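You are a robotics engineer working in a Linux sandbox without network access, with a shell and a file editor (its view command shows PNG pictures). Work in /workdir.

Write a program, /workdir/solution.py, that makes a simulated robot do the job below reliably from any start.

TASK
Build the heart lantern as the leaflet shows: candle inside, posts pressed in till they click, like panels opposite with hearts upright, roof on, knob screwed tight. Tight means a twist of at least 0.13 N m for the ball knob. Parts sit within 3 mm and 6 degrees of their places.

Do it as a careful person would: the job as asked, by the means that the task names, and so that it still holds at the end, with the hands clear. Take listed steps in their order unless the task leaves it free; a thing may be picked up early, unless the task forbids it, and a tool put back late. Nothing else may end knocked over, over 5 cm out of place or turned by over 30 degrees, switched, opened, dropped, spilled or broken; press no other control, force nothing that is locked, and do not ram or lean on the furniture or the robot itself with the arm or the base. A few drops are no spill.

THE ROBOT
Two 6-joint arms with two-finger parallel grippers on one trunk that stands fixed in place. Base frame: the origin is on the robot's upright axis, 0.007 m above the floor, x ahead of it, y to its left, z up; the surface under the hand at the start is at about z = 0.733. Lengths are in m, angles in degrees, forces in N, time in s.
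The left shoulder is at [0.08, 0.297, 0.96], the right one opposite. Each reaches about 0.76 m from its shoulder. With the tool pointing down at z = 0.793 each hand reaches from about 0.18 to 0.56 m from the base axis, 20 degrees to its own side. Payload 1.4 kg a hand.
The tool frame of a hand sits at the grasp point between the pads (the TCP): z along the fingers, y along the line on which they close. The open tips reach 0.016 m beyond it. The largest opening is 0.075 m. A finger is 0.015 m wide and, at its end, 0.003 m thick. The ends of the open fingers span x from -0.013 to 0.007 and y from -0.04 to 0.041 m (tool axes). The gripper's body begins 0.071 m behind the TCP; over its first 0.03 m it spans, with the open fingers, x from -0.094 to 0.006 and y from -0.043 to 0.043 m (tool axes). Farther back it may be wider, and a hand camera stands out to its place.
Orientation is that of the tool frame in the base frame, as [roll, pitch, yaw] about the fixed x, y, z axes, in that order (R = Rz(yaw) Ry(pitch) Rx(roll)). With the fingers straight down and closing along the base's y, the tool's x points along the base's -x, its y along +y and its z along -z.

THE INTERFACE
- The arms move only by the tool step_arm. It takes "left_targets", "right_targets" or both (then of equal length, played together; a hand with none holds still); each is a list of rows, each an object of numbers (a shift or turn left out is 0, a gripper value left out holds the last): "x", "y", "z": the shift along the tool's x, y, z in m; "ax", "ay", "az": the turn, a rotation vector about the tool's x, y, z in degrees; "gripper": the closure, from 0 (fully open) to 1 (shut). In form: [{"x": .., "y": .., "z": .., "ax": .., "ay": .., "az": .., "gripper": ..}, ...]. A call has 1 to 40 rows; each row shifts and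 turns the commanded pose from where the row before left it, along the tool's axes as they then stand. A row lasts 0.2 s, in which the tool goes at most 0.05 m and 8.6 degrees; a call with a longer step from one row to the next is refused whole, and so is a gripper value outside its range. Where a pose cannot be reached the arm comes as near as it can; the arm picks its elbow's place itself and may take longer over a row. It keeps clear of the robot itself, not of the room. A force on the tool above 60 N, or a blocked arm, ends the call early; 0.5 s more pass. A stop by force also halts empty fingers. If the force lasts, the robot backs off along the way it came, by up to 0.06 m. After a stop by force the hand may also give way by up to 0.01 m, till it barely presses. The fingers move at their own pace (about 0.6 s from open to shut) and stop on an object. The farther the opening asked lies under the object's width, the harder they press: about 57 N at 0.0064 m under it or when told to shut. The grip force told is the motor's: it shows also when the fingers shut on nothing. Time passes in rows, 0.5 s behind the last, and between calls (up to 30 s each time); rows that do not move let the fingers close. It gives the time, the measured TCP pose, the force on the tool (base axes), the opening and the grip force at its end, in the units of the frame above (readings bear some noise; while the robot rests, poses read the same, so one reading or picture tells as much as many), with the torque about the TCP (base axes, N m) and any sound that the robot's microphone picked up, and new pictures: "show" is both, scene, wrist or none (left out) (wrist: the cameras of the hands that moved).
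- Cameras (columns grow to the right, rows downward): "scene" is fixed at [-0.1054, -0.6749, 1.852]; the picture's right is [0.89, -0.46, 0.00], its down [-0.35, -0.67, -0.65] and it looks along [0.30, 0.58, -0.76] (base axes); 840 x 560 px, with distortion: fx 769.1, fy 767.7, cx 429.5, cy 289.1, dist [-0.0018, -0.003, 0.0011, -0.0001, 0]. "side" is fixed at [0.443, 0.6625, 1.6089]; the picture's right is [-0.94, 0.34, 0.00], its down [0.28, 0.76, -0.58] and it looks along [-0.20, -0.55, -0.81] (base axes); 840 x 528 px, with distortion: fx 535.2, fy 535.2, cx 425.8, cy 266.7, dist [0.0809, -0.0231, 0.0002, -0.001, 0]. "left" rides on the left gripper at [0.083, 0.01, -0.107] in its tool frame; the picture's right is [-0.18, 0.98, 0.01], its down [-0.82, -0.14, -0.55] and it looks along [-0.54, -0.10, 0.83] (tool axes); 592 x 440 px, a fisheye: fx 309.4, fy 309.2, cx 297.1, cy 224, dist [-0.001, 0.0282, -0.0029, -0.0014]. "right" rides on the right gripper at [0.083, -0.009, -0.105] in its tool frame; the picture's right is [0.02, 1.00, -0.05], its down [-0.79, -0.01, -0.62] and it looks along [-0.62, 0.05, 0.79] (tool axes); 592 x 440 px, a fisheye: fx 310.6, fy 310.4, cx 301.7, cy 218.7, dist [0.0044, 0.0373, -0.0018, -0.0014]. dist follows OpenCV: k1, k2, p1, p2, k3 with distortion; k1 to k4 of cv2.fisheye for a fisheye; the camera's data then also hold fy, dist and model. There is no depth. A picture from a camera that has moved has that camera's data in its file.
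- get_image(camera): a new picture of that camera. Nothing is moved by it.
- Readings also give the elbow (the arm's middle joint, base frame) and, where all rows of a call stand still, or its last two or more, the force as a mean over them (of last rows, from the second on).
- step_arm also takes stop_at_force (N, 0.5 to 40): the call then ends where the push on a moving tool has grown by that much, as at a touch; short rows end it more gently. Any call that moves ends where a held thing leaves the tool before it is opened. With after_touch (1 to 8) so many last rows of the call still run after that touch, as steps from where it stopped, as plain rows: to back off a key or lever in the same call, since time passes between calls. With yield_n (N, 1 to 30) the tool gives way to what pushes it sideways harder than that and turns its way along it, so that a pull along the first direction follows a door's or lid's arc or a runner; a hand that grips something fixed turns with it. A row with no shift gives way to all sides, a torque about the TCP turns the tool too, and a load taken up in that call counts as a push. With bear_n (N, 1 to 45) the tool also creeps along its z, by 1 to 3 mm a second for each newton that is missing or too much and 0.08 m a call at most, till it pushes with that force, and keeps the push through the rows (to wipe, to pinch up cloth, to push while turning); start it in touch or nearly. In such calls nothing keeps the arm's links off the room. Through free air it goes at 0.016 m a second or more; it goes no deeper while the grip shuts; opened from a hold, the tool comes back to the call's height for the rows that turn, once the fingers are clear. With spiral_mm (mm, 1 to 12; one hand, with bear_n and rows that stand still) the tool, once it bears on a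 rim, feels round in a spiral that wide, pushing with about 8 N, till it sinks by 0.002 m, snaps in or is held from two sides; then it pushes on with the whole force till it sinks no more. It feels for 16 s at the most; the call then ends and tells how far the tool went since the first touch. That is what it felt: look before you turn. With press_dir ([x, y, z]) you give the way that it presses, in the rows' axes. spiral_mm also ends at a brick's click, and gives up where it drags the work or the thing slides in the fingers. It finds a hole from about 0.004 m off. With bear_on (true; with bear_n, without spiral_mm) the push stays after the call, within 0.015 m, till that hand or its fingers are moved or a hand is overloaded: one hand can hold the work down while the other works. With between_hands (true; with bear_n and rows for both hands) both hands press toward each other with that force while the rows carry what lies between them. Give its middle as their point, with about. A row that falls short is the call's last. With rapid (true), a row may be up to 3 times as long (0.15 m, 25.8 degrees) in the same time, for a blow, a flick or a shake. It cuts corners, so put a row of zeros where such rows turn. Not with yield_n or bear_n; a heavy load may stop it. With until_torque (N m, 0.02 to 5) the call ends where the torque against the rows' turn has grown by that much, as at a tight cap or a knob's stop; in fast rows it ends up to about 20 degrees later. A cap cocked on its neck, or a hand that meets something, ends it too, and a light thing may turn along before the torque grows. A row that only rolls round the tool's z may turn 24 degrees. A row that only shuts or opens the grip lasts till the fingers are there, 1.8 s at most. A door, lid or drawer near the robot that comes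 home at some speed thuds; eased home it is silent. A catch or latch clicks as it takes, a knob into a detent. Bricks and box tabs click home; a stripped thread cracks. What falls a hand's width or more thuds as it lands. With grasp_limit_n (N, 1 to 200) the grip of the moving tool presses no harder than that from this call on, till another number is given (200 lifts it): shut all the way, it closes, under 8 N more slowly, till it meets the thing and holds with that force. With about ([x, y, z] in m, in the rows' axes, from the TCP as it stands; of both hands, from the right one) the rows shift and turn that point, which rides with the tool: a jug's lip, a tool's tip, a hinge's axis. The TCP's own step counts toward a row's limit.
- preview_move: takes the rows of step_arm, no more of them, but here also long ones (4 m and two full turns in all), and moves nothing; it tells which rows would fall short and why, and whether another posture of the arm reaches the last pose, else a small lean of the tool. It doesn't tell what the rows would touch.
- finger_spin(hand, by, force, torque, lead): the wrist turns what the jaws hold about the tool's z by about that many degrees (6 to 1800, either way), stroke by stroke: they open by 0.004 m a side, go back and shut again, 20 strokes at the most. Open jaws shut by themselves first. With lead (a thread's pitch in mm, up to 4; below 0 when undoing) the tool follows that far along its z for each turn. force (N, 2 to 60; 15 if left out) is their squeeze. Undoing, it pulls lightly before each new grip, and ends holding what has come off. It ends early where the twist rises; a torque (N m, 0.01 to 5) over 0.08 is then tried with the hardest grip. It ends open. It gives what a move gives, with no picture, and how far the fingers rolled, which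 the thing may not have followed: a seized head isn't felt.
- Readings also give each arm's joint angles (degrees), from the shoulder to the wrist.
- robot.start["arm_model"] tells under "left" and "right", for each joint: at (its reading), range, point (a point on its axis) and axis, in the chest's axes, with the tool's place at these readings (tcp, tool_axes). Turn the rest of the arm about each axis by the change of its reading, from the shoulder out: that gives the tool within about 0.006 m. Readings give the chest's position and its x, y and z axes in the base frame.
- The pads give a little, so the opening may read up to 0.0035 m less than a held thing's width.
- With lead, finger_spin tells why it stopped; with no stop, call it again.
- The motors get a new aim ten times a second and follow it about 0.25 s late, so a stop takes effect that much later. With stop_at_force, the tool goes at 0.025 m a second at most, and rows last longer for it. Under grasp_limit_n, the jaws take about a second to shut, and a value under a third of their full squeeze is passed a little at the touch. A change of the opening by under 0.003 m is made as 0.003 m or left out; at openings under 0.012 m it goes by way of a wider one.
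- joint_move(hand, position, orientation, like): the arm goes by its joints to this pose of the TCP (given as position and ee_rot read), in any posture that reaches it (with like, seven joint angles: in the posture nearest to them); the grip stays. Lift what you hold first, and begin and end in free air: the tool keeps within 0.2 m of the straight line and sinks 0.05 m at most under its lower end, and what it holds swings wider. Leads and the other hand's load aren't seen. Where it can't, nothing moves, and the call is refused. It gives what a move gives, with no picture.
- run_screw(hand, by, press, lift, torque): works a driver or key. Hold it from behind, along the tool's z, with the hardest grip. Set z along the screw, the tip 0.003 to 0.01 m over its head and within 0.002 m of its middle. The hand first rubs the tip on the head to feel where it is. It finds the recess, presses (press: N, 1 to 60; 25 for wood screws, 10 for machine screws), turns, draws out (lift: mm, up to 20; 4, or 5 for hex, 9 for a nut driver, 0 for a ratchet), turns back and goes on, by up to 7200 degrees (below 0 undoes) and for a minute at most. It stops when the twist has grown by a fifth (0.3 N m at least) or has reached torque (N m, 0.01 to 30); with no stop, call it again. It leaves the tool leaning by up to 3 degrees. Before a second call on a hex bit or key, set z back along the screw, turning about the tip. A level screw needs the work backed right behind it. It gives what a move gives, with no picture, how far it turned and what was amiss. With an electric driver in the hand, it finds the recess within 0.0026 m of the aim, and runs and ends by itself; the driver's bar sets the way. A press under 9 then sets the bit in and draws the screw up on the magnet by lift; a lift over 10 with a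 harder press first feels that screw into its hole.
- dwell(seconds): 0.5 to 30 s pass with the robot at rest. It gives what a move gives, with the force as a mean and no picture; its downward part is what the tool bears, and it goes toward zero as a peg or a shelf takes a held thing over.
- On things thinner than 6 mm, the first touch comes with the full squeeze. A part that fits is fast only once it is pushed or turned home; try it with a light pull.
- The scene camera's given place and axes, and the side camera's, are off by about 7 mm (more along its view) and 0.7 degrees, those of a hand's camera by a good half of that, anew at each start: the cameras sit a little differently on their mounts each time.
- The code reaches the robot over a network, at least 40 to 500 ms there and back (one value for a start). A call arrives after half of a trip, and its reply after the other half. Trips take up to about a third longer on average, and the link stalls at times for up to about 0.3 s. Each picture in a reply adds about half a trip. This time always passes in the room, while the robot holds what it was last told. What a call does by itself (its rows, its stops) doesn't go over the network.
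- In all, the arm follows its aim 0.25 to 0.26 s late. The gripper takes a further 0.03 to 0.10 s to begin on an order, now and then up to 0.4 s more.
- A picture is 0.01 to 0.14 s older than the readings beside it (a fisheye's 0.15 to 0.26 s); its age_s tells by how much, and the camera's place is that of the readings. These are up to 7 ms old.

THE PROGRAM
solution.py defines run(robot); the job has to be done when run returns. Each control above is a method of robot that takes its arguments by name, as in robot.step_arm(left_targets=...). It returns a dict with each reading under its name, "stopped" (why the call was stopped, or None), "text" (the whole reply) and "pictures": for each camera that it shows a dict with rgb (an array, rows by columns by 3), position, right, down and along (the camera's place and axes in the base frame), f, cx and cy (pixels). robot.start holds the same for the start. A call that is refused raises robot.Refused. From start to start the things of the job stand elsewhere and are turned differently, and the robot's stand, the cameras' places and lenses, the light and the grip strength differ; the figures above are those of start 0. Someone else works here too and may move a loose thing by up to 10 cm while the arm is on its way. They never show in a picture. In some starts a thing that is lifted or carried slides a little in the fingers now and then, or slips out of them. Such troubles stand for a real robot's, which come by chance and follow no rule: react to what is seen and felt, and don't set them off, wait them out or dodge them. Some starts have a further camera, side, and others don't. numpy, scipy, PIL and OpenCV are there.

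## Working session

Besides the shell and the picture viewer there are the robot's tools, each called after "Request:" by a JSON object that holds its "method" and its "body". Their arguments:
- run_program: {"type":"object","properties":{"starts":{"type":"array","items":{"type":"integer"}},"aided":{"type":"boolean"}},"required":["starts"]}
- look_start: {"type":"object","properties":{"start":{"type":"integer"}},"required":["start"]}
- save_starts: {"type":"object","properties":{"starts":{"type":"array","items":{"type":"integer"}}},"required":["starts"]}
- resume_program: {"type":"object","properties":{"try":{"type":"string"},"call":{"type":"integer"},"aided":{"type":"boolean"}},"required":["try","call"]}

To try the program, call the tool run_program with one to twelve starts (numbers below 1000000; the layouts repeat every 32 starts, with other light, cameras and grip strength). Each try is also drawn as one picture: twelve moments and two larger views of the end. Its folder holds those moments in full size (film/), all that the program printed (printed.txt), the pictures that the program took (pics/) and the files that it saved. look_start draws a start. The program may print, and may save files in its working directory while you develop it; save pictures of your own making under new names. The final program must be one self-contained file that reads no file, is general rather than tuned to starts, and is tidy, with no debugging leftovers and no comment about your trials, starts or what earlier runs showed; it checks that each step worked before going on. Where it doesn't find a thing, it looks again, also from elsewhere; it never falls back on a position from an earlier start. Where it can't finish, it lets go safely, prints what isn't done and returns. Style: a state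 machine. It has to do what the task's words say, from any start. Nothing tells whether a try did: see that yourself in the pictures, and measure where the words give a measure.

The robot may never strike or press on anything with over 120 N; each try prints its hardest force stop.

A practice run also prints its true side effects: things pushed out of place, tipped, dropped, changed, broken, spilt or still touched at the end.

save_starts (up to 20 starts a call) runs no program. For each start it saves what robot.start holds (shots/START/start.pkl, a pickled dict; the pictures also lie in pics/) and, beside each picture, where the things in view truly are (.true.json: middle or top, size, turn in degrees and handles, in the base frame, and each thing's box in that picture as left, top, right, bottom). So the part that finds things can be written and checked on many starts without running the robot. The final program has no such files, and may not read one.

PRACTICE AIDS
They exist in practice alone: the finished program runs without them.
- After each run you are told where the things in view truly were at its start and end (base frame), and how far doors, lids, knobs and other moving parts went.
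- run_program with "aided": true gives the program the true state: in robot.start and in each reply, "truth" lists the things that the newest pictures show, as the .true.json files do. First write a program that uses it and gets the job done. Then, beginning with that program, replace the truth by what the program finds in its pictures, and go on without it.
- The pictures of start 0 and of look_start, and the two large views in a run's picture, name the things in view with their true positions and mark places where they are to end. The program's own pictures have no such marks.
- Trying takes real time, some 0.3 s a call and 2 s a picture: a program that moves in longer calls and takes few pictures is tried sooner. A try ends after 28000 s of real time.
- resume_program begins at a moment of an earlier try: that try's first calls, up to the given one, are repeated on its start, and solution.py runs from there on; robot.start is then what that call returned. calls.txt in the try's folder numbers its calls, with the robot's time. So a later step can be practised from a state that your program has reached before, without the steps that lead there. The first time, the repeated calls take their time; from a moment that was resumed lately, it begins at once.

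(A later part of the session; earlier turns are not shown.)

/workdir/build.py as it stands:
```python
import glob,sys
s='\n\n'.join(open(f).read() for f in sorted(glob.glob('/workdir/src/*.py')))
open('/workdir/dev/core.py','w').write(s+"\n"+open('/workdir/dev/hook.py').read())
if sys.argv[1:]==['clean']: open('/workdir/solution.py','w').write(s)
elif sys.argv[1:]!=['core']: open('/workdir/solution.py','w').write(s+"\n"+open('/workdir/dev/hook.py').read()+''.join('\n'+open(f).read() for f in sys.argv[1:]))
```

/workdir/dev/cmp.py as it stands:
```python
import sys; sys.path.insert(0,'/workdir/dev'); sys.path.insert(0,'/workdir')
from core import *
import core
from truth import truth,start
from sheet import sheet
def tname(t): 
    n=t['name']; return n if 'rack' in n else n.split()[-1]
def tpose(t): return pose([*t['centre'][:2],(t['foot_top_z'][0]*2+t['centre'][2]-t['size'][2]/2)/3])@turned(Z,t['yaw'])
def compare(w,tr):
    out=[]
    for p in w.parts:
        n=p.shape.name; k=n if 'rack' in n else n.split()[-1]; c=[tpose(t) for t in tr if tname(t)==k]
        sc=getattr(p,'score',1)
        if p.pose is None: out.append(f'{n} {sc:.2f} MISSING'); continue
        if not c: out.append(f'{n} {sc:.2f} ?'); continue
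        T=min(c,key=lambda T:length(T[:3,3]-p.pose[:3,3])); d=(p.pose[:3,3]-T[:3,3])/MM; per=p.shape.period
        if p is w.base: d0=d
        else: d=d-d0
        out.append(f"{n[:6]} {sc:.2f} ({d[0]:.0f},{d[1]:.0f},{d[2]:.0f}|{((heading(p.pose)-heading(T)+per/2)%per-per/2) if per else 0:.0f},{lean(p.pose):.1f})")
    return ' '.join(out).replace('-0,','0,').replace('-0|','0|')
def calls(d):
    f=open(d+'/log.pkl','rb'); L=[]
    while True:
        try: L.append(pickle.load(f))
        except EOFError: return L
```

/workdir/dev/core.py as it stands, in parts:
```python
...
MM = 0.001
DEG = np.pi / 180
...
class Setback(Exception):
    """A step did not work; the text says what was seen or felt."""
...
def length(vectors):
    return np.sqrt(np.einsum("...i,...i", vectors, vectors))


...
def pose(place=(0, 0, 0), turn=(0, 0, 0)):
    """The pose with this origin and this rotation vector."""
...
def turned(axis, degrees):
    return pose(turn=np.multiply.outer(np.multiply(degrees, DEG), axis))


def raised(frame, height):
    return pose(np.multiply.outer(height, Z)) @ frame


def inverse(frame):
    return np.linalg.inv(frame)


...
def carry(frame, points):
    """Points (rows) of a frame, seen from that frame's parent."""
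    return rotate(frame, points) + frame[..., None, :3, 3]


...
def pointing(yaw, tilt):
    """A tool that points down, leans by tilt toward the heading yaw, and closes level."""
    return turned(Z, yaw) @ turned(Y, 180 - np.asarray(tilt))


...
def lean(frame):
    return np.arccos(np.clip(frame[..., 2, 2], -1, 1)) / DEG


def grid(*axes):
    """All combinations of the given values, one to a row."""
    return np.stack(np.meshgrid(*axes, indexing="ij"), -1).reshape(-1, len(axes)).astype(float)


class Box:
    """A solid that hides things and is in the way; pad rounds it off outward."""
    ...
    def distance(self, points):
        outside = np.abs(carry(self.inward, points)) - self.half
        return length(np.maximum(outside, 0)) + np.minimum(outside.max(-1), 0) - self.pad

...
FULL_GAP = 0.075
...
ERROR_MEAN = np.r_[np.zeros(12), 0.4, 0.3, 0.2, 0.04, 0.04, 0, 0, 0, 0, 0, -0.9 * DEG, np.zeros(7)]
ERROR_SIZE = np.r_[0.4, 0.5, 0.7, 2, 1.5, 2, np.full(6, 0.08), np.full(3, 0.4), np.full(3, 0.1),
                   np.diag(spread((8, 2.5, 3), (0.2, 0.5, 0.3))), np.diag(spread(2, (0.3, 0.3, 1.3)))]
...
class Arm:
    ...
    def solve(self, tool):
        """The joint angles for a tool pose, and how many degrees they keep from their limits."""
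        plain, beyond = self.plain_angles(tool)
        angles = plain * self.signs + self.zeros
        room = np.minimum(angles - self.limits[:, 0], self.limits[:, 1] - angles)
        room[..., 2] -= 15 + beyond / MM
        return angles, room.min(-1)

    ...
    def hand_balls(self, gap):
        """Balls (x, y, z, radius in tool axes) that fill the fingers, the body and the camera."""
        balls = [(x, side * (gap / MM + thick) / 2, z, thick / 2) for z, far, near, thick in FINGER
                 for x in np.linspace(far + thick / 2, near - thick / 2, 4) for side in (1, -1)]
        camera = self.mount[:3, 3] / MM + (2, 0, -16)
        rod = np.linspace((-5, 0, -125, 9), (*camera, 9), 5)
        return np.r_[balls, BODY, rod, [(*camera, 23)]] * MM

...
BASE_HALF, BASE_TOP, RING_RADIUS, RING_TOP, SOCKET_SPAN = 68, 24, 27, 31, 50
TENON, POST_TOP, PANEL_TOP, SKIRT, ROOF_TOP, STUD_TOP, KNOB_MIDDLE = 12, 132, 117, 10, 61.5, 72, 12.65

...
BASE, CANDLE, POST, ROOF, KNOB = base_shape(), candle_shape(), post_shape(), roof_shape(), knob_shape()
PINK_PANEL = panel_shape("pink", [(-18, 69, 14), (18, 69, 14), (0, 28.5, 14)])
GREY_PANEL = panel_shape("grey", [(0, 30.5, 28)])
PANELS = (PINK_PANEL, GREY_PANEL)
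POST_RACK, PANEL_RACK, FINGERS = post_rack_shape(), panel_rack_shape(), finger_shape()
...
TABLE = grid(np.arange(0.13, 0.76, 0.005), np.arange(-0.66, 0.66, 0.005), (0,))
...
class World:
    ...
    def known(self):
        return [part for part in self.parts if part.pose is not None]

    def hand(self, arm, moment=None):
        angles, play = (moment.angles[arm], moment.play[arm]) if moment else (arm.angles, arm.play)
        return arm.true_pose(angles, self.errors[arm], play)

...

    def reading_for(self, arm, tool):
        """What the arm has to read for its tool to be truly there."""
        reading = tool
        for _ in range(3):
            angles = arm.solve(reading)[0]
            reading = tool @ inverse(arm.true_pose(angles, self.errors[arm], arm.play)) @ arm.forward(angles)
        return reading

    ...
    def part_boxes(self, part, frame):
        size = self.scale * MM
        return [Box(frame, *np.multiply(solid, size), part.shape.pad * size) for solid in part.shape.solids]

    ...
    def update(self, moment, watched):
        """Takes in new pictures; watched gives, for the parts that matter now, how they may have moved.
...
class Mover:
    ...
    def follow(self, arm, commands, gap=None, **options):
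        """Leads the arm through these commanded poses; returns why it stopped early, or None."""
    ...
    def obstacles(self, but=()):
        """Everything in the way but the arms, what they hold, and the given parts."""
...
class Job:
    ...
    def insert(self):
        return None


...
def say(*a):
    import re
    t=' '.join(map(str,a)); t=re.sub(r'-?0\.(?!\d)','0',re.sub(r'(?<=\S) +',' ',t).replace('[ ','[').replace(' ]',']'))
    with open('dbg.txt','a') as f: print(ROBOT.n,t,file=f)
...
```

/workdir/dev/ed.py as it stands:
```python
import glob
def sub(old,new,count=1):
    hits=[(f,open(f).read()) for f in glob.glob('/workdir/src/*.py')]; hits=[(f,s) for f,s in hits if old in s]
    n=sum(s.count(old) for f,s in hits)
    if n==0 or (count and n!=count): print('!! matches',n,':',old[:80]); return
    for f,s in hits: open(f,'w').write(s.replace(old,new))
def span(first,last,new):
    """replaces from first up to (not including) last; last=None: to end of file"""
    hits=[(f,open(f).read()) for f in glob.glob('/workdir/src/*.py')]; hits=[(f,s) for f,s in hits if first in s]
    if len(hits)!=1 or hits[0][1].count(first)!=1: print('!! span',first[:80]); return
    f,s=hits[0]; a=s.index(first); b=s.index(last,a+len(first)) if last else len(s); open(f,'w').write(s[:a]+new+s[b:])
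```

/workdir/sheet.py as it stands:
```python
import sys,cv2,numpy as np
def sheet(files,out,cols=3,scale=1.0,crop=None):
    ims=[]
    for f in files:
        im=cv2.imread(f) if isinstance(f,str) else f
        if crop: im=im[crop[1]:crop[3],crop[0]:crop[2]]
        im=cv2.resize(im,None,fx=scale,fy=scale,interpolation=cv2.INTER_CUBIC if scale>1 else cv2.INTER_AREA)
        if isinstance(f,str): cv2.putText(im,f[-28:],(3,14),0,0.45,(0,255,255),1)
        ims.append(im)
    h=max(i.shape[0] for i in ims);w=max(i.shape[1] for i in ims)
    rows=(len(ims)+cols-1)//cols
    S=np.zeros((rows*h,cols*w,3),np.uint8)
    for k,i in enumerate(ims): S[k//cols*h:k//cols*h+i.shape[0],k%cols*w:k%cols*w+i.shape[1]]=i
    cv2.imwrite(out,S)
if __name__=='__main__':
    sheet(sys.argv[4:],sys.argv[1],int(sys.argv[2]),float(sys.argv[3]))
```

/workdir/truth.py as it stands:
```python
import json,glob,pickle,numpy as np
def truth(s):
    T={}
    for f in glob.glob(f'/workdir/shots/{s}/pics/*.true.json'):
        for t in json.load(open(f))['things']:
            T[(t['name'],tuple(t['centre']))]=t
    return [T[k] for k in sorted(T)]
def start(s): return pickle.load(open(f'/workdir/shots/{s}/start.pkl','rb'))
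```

```bash
cd /workdir && cat > src/65_plan.py <<'E'
# ---------------------------------------------------------------- planning

ORDER = ((CANDLE,), (POST,), PANELS, (ROOF,), (KNOB,))
HOVER = 0.025
WALL_TOP = BASE_TOP - TENON + POST_TOP
HOPELESS = -10.0  # the merit of a step that cannot be made; an easy one has about 0
DETOUR = 1.2  # the merit that setting a thing down on the way has to gain


class Handling:
    """How a kind of part is held and where it goes, in mm.

    grip: the height on the part at which the pads hold it; pad: the x and z of that point in tool
    axes; width: what the fingers close on; slack: how much wider they open; hover: how far over its
    grasp the hand is clear of the part; clear: the lift that frees it from where it stands;
    tilts: how far the hand may lean on it, back and forward; seat: its first place in the base;
    count: its places, each a quarter turn on; depth: how far it slides into them; foot: the half
    size of what enters first.
    """

    def __init__(self, grip, pad, width, slack, hover, clear, tilts, seat=(0, 0, 0), count=1, depth=0, foot=(0, 0)):
        self.grip, self.pad, self.width, self.slack, self.hover, self.clear = grip, pad, width, slack, hover, clear
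        self.seat, self.count, self.depth, self.foot = seat, count, depth, foot
        self.tilts = np.arange(tilts[0], tilts[1] + 1, 5.0)

    def opening(self, scale):
        return min((self.width * scale + self.slack) * MM, FULL_GAP)


HANDLING = {
    BASE: Handling(RING_TOP - 1.5, (0.5, 13), 2 * RING_RADIUS, 20, 35, 20, (-15, 35), foot=(BASE_HALF, BASE_HALF)),
    CANDLE: Handling(42, (-3, 3), 44, 22, 68, 25, (-180, 175), (0, 0, BASE_TOP + 1), 1, 6, (16, 16)),
    POST: Handling(118, (-1, 0), 20, 18, 45, 30, (-120, 120), (SOCKET_SPAN, SOCKET_SPAN, BASE_TOP - TENON), 4, TENON, (6, 6)),
    PINK_PANEL: Handling(106, (0, 0), 4, 16, 42, 40, (-60, 60), (0, SOCKET_SPAN, BASE_TOP), 4, WALL_TOP - BASE_TOP, (44, 2)),
    ROOF: Handling(54, (-2, 6), 36, 22, 45, 25, (-20, 45), (0, 0, WALL_TOP - SKIRT), 1, SKIRT, (66, 66)),
    KNOB: Handling(KNOB_MIDDLE, (-2.5, 7.5), 30, 18, 42, 25, (-180, 175), (0, 0, WALL_TOP - SKIRT + THREAD_TOP), 1,
                   STUD_TOP - THREAD_TOP, (8, 8)),
}
HANDLING[GREY_PANEL] = HANDLING[PINK_PANEL]


def like_turns(shape):
    """The turns about a part's axis that leave it looking the same."""
    return turned(Z, np.arange(0, 360, shape.period or 15))


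class Place:
    """Where a part is to go: a numbered seat (its pose counts from the base), or a spot on the table."""

    def __init__(self, frame, depth=0.0, seat=None):
        self.frame, self.depth, self.seat = frame, depth, seat


class Step:
    """One part's way to a place; grasp is the tool's pose on the part."""

    def __init__(self, world, part, arm, grasp, place, merit):
        handling = HANDLING[part.shape]
        self.world, self.part, self.arm, self.grasp, self.place, self.merit = world, part, arm, grasp, place, merit
        self.width, self.opening = handling.width * world.scale * MM, handling.opening(world.scale)
        self.hover, self.clear = handling.hover * MM, handling.clear * MM
        self.corners = grid((1, -1), (1, -1), (0,)) * (*handling.foot, 0) * world.scale * MM

    def goal(self, height=0.0):
        """The part's pose when it is this high over its place."""
        return raised(self.world.locate(self.place), height)

    def tool(self, height=0.0):
        """The tool's pose that takes the held part there."""
        return self.goal(height) @ inverse(self.part.pose)


class Planner:
    """Chooses arms, grasps and places that can be reached with room to spare."""

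    def __init__(self, world, mover):
        self.world, self.mover = world, mover

    def grasps(self, shape):
        """The tool's poses on a part, by turn and tilt."""
        handling = HANDLING[shape]
        x, z = handling.pad
        return (like_turns(shape)[:, None] @ pose(Z * handling.grip * self.world.scale * MM)
                @ pointing(0, handling.tilts) @ pose((-x * MM, 0, -z * MM)))

    def ease(self, part, frame, rise=0.0, boxes=()):
        """By arm, turn and tilt: how easily a hand holds the part at this pose, and gets clear above it."""
        world, handling = self.world, HANDLING[part.shape]
        grasps = self.grasps(part.shape)
        tools = (frame @ grasps).reshape(-1, 4, 4)
        boxes = self.mover.obstacles(but=[part]) + list(boxes)
        eases = np.full((2, len(tools)), HOPELESS)
        for ease, arm in zip(eases, world.arms):
            balls = arm.hand_balls(handling.opening(world.scale))
            balls = balls[balls[:, 2] < (handling.pad[1] - 8) * MM] if part.shape in (BASE, KNOB) else balls
            alive = np.flatnonzero((lean(tools) > 115) & (arm.solve(tools)[1] > -12))
            ease[alive] = 0
            for height in (max(handling.hover * MM, rise + HOVER), 0):
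                if len(alive):
                    lifted = raised(tools[alive], height)
                    angles, margins = arm.solve(world.reading_for(arm, lifted, rounds=1))
                    room, within = np.zeros(len(alive)), margins > 2
                    room[within] = self.mover.room(arm, angles[within], balls, boxes, lifted[within])
                    here = -np.maximum(1 - margins / 12, 0) ** 2 - 2 * np.maximum(1 - room / 0.012, 0) ** 2
                    ease[alive] = np.minimum(ease[alive], np.where(room > MM, here, HOPELESS))
                    alive = alive[room > MM]
        return eases.reshape(2, *grasps.shape[:2])

    def place_ease(self, part, place, boxes=()):
        ease = self.ease(part, self.world.locate(place), place.depth, boxes)
        if part.shape is KNOB and place.seat is not None:
            strokes = np.minimum.accumulate([np.roll(ease, count, 1) for count in range(10)])
            return strokes[4] + 0.1 * strokes.mean(0)
        return ease

    def step(self, part, pick, place, ease):
        """The best step for a part, given how easily it is picked and how easily it is placed."""
        tilts = HANDLING[part.shape].tilts
        merits = pick.max(1) + ease.max(1) - np.minimum(((tilts - 15) / 60) ** 2, 1)
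        side, tilt = np.unravel_index(merits.argmax(), merits.shape)
        first, second = pick[side, :, tilt].argmax(), ease[side, :, tilt].argmax()
        place = Place(place.frame @ like_turns(part.shape)[second - first], place.depth, place.seat)
        return Step(self.world, part, self.world.arms[side], self.grasps(part.shape)[first, tilt], place,
                    max(merits.max(), HOPELESS))

    def seats(self, shape):
        handling, size = HANDLING[shape], self.world.scale * MM
        return [Place(turned(Z, 90 * seat) @ pose(np.multiply(handling.seat, size)), handling.depth * size, seat)
                for seat in range(handling.count)]

    def free_seats(self, parts):
        return [place for place in self.seats(parts[0].shape) if all(part.seat != place.seat for part in parts)]

    def schemes(self, parts, picks, crowded=False):
        """Each way to share out the free seats among the loose parts, like parts opposite, as a list of steps.

        If crowded, each seat is rated as if it were the last one to be filled.
        """
        world, places, steps = self.world, self.free_seats(parts), {}
        loose = [part for part in parts if part.seat is None]
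        for place in places:
            boxes = [box for other in places if crowded and other is not place
                     for box in world.part_boxes(loose[0], world.locate(other))]
            ease = self.place_ease(loose[0], place, boxes)
            steps.update({(part, place.seat): self.step(part, picks[part], place, ease) for part in loose})
        for seats in itertools.permutations(place.seat for place in places):
            shapes = {part.seat: part.shape for part in parts} | {seat: part.shape for part, seat in zip(loose, seats)}
            if all(shapes[seat] is shapes[(seat + 2) % len(parts)] for seat in seats):
                yield [steps[pair] for pair in zip(loose, seats)]

    def free_spots(self, part, radius, count):
        """Spots on the board near the robot, some way apart, where a part of this radius has room."""
        world = self.world
        spots = TABLE + Z * world.level
        inside = world.board.half[:2] - np.abs(carry(world.board.inward, spots)[:, :2])
        spots = spots[(inside.min(1) > radius) & (spots[:, 0] > 0.2 + radius)]
        room = np.min([box.distance(spots * (1, 1, 0) + Z * box.frame[2, 3]) for other in world.known() if other is not part
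                       for box in world.part_boxes(other, world.place(other))[:1]], 0) - radius
        spots, room = spots[room > 0.025], room[room > 0.025]
        chosen = []
        for spot in spots[np.argsort(length(spots[:, :2] - (0.3, 0.05)) - 2 * np.minimum(room, 0.07))]:
            if len(chosen) < count and all(length(spot - other) > 0.06 for other in chosen):
                chosen.append(spot)
        return chosen

    def prospects(self, picks):
        """The summed merit of all steps, with the base where it is now taken to be."""
        total = 0
        for shapes in ORDER:
            parts = self.world.kind(*shapes)
            merit = max(sum(step.merit for step in scheme) for scheme in self.schemes(parts, picks))
            if len(parts) == 1 and merit < -DETOUR:
                merit = max(merit, self.place_ease(parts[0], self.seats(shapes[0])[0]).max() - DETOUR)
            total += merit
        return total

    def base_step(self):
        """A step that takes the empty base to where it is much easier to build on, or None."""
        world, base = self.world, self.world.base
        picks = {part: self.ease(part, part.pose) for part in world.parts if part.shape in HANDLING}
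        stand, best, best_merit = base.pose, None, self.prospects(picks) + 2 * DETOUR
        say('PROSPECTS', round(best_merit - 2 * DETOUR, 1))
        for spot in self.free_spots(base, 1.2 * BASE_HALF * world.scale * MM, 5):
            for yaw in (0, 22.5, 45, 67.5):
                place = Place(pose(spot) @ turned(Z, yaw))
                if best_merit < -DETOUR:
                    step = self.step(base, picks[base], place, self.place_ease(base, place))
                    base.pose = place.frame
                    merit = 3 * step.merit + self.prospects(picks)
                    base.pose = stand
                    if merit > best_merit:
                        best, best_merit = step, merit
        say('   best', round(best_merit, 1))
        return best

    def resting_places(self, part):
        """Where a part can be set down to be taken anew."""
        world, size = self.world, self.world.scale * MM
        if part.shape in (POST, *PANELS):
            rack, = world.kind(POST_RACK if part.shape is POST else PANEL_RACK)
            if rack.pose is None:
                return []
            pitch, floor, depth = (60, 9, TENON) if part.shape is POST else (55, 8, 20)
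            frames = rack.pose @ pose(grid(np.arange(-1.5, 2) * pitch, (0,), (floor,)) * size) @ turned(Z, 90)
            others = [other for other in world.known() if other not in (part, rack)]
            return [Place(frame, depth * size) for frame in frames
                    if all(length((frame - world.place(other))[:3, 3]) > 0.02 for other in others)]
        radius = 0.095 if part.shape is ROOF else 0.035
        return [Place(pose(spot) @ turned(Z, yaw)) for spot in self.free_spots(part, radius, 8)
                for yaw in range(0, part.shape.period or 1, 30)]

    def next_step(self, parts):
        """The easiest next step for parts of one kind, such that the others can follow."""
        picks = {part: self.ease(part, part.pose) for part in parts if part.seat is None}
        options = []
        for now, last in zip(self.schemes(parts, picks), self.schemes(parts, picks, crowded=len(picks) > 1)):
            total = sum(step.merit for step in now + last)
            options += [(total + step.merit - late.merit + HOPELESS * (step.merit == HOPELESS), step)
                        for step, late in zip(now, last)]
        best = max(options, key=lambda option: option[0])[1]
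        part, best_merit = best.part, best.merit + DETOUR
        if best_merit < 0:
            final = self.place_ease(part, best.place)
            for place in self.resting_places(part):
                ease = self.place_ease(part, place)
                step = self.step(part, picks[part], place, ease)
                merit = step.merit + self.step(part, ease, place, final).merit
                if merit > best_merit:
                    best, best_merit = step, merit
        if best.merit == HOPELESS:
            raise Setback(f"no arm can bring the {part.shape.name} to its place")
        say('PLAN', part.shape.name, best.arm.name, 'seat', best.place.seat, 'tilt', round(180 - lean(best.grasp)), round(best.merit, 2))
        return best
E
cat > /tmp/e.py <<'E'
from ed import *
sub("TENON, POST_TOP, PANEL_TOP, SKIRT, ROOF_TOP, STUD_TOP, KNOB_MIDDLE = 12, 132, 117, 10, 61.5, 72, 12.65",
"TENON, POST_TOP, PANEL_TOP, KNOB_MIDDLE = 12, 132, 117, 12.65\nSKIRT, ROOF_TOP, THREAD_TOP, STUD_TOP = 10, 61.5, 67.8, 72")
sub("def reading_for(self, arm, tool):","def reading_for(self, arm, tool, rounds=3):")
sub('''        for _ in range(3):
            angles = arm.solve(reading)[0]''','''        for _ in range(rounds):
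            angles = arm.solve(reading)[0]''')
sub('''    def hand(self, arm, moment=None):''','''    def kind(self, *shapes):
        return [part for part in self.parts if part.shape in shapes]

    def locate(self, place):
        return place.frame if place.seat is None else self.base.pose @ place.frame

    def hand(self, arm, moment=None):''')
E
PYTHONPATH=dev python3 /tmp/e.py; python3 build.py core
cat > t24.py <<'E'
import sys; sys.path.insert(0,'/workdir/dev')
from cmp import *
class R: pass
def fake(s,seed=0):
    r=R(); r.start=start(s); j=Job(r); w=j.world; tr=truth(s); rng=np.random.default_rng(seed+s)
    by=lambda k:[t for t in tr if tname(t)==k]
    b=by('base')[0]; w.scale=b['size'][0]/.136; w.level=tpose(b)[2,3]
    pools={}
    for p in w.parts:
        n=p.shape.name; k=n if 'rack' in n else n.split()[-1]
        if k not in pools: pools[k]=by(k); rng.shuffle(pools[k])
        if not pools[k]: return None
        p.pose=tpose(pools[k].pop())
        if k=='knob': p.pose[2,3]=w.level
    bd=by('board')
    if not bd: return None
    h=np.r_[bd[0]['size'][:2],0]/2; w.board=Box(pose((*bd[0]['centre'][:2],w.level))@turned(Z,bd[0]['yaw']),-h,h)
    for a in j.arms: w.errors[a]=ERROR_MEAN+ERROR_SIZE*.8*rng.standard_normal(30)*(seed>0)
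    return j
if __name__=='__main__':
  for s in eval(sys.argv[1]):
    j=fake(s,int(sys.argv[2])); out=[]
    if j is None: print(s,'incomplete'); continue
    w=j.world; core.say=lambda *a: out.append(str(a[1])) if a[0]!='PLAN' else 0; t=time.time()
    st=j.planner.base_step(); out.append(f'{time.time()-t:.0f}s')
    if st: out.append(f'MOVE{w.base.pose[:2,3]}>{st.goal()[:2,3]}{st.merit:.1f}'); w.base.pose=st.goal()
    for sh in ORDER:
        for k in range(7):
            parts=w.kind(*sh)
            if all(p.seat is not None for p in parts): break
            try: st=j.planner.next_step(parts)
            except Setback as e: out.append('FAIL-'+sh[0].name); [(setattr(p,'pose',q.frame),setattr(p,'holder',w.base)) for p,q in zip([p for p in parts if p.seat is None],j.planner.free_seats(parts))]; break
            p=st.part; p.pose=st.place.frame; p.seat=st.place.seat; p.holder=None if p.seat is None else w.base
            g=st.grasp; tilt=round(np.arctan2(-g[2,0],-g[2,2])/DEG)
            out.append(f"{'RELAY-' if p.seat is None else ''}{p.shape.name.split()[-1][:2]}{st.arm.name[0].upper()}{tilt}"+(f'({st.merit:.1f})' if st.merit<-.7 else ''))
    print(s,*out,f'{time.time()-t:.0f}s',flush=True)
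E
export OMP_NUM_THREADS=1 OPENBLAS_NUM_THREADS=1; (python3 t24.py "range(0,16)" 0 > /tmp/a.txt 2>&1 &  python3 t24.py "range(16,32)" 0 > /tmp/b.txt 2>&1; wait); cat /tmp/a.txt /tmp/b.txt
```

```text
0 -21.5 -1.5 1s MOVE[0.4  0.19]>[0.4  0.17]-0.0 caL15 poR35 poL20 poR20 poL30 paL25 paL15 paL15 paL25 roL30 RELAY-knL-10 knL20 1s
1 incomplete
2 -0.5 1.9 0s caL15 poR15 poR20 poR15 poR15 paL40 paL30 paL20 paL25 roR15 knR30 1s
3 -2.3 0.1 0s caR15 poR15 poR15 poR15 poR15 paR35(-1.0) paR25 paR35 paL40 roR15 knR30 1s
4 incomplete
5 -1.1 1.3 0s caL15 poL40 poR35 poR20 poR15 paL20 paL20 paL15 paL35 roL35 knR45 1s
6 -0.4 2.0 0s caL15 poR15 poR15 poR30 poR20 paL15 paL30 paL15 paL15 roR20 knR40 1s
7 -1.8 0.6 0s caL-5 poR25 poR15 poR15 poL20 paL15 paL-20(-1.7) paL15 paL25 roR25 knL10 1s
8 -0.8 1.6 0s caL-5 poL30 poR25 poR30 poR15 paL40 paL30 paL25 paL20 roR35 knL30 1s
9 incomplete
10 incomplete
11 -0.5 1.9 0s caL15 poR15 poR15 poR15 poR15 paL15 paR40 paL20 paL30 roR15 knR15 1s
12 incomplete
13 -0.6 1.8 0s caL15 poR20 poR20 poR20 poR20 paL20 paL15 paL45 paL15 roR15 knL15 1s
14 -3.9 -1.5 2s caL15 poR15 poR15 poR20 poR15 paL35(-1.6) paL45 paR55(-1.0) paL30 roR15 knR25 2s
15 -0.5 1.9 0s caL20 poR25 poR20 poR20 poR25 paL15 paL25 paL20 paL40 roR20 knL20 1s
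16 incomplete
17 -11.2 -0.5 1s MOVE[ 0.51 -0.05]>[0.43 0.  ]-0.0 caL15 poR25 poR15 poR15 poR15 paL35 paL20 paL25 paL40 roR20 knR40 1s
18 -1.2 1.2 0s caL30 poR15 poR15 poR15 poR15 paR30 paR15 paR20 paR25 roR15 knR15 1s
19 incomplete
20 -0.9 1.5 0s caL0 poR15 poR15 poR35 poR25 paL20 paL30(-0.7) paL15 paL30 roR25 knL25 1s
21 -1.0 1.4 0s caL15 poR35 poR20 poR40 poL45 paL30 paL25 paL20 paL40 roL25 knL40 1s
22 -1.1 1.3 0s caL15 poR15 poR15 poR25 poR15 paL15 paL20 paL20 paL15 roR20 knL15 1s
23 -2.6 -0.2 0s caL25 poR25 poR15 poR15 poR20 paR40 paL60(-1.8) paL45 paL45 roR20 knR40 1s
24 -2.3 0.1 0s caL15 poR40 poL40 poR20 poR35 paL15 paL20 paL35 paL15 roL15 knR45(-0.8) 1s
25 incomplete
26 -1.0 1.4 0s caL15 poR30 poL40 poR30 poR40 paL15 paL20 paL25 paL15 roL20 knL20 1s
27 -0.3 2.1 0s caR25 poR15 poR35 poR15 poR15 paL15 paL15 paL20 paL15 roL25 knL15 1s
28 -20.5 -0.3 0s MOVE[ 0.46 -0.14]>[ 0.29 -0.13]-0.0 caL15 poR15 poR15 poR15 poR15 paL25 paL35 paL35 paR15 roR15 knR20 1s
29 -0.8 1.6 0s caR25 poR15 poR15 poR15 poR15 paL45 paR40 paL30 paL35 roR15 knR40 1s
30 -1.0 1.4 0s caL20 poR25 poR20 poR20 poR25 paL35 paR35 paL40 paR40 roR20 knR35 1s
31 -1.0 1.4 0s caL30 poR15 poR15 poR15 poR15 paR55(-0.9) paR35 paR35 paR45 roR15 knR25 1s
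```

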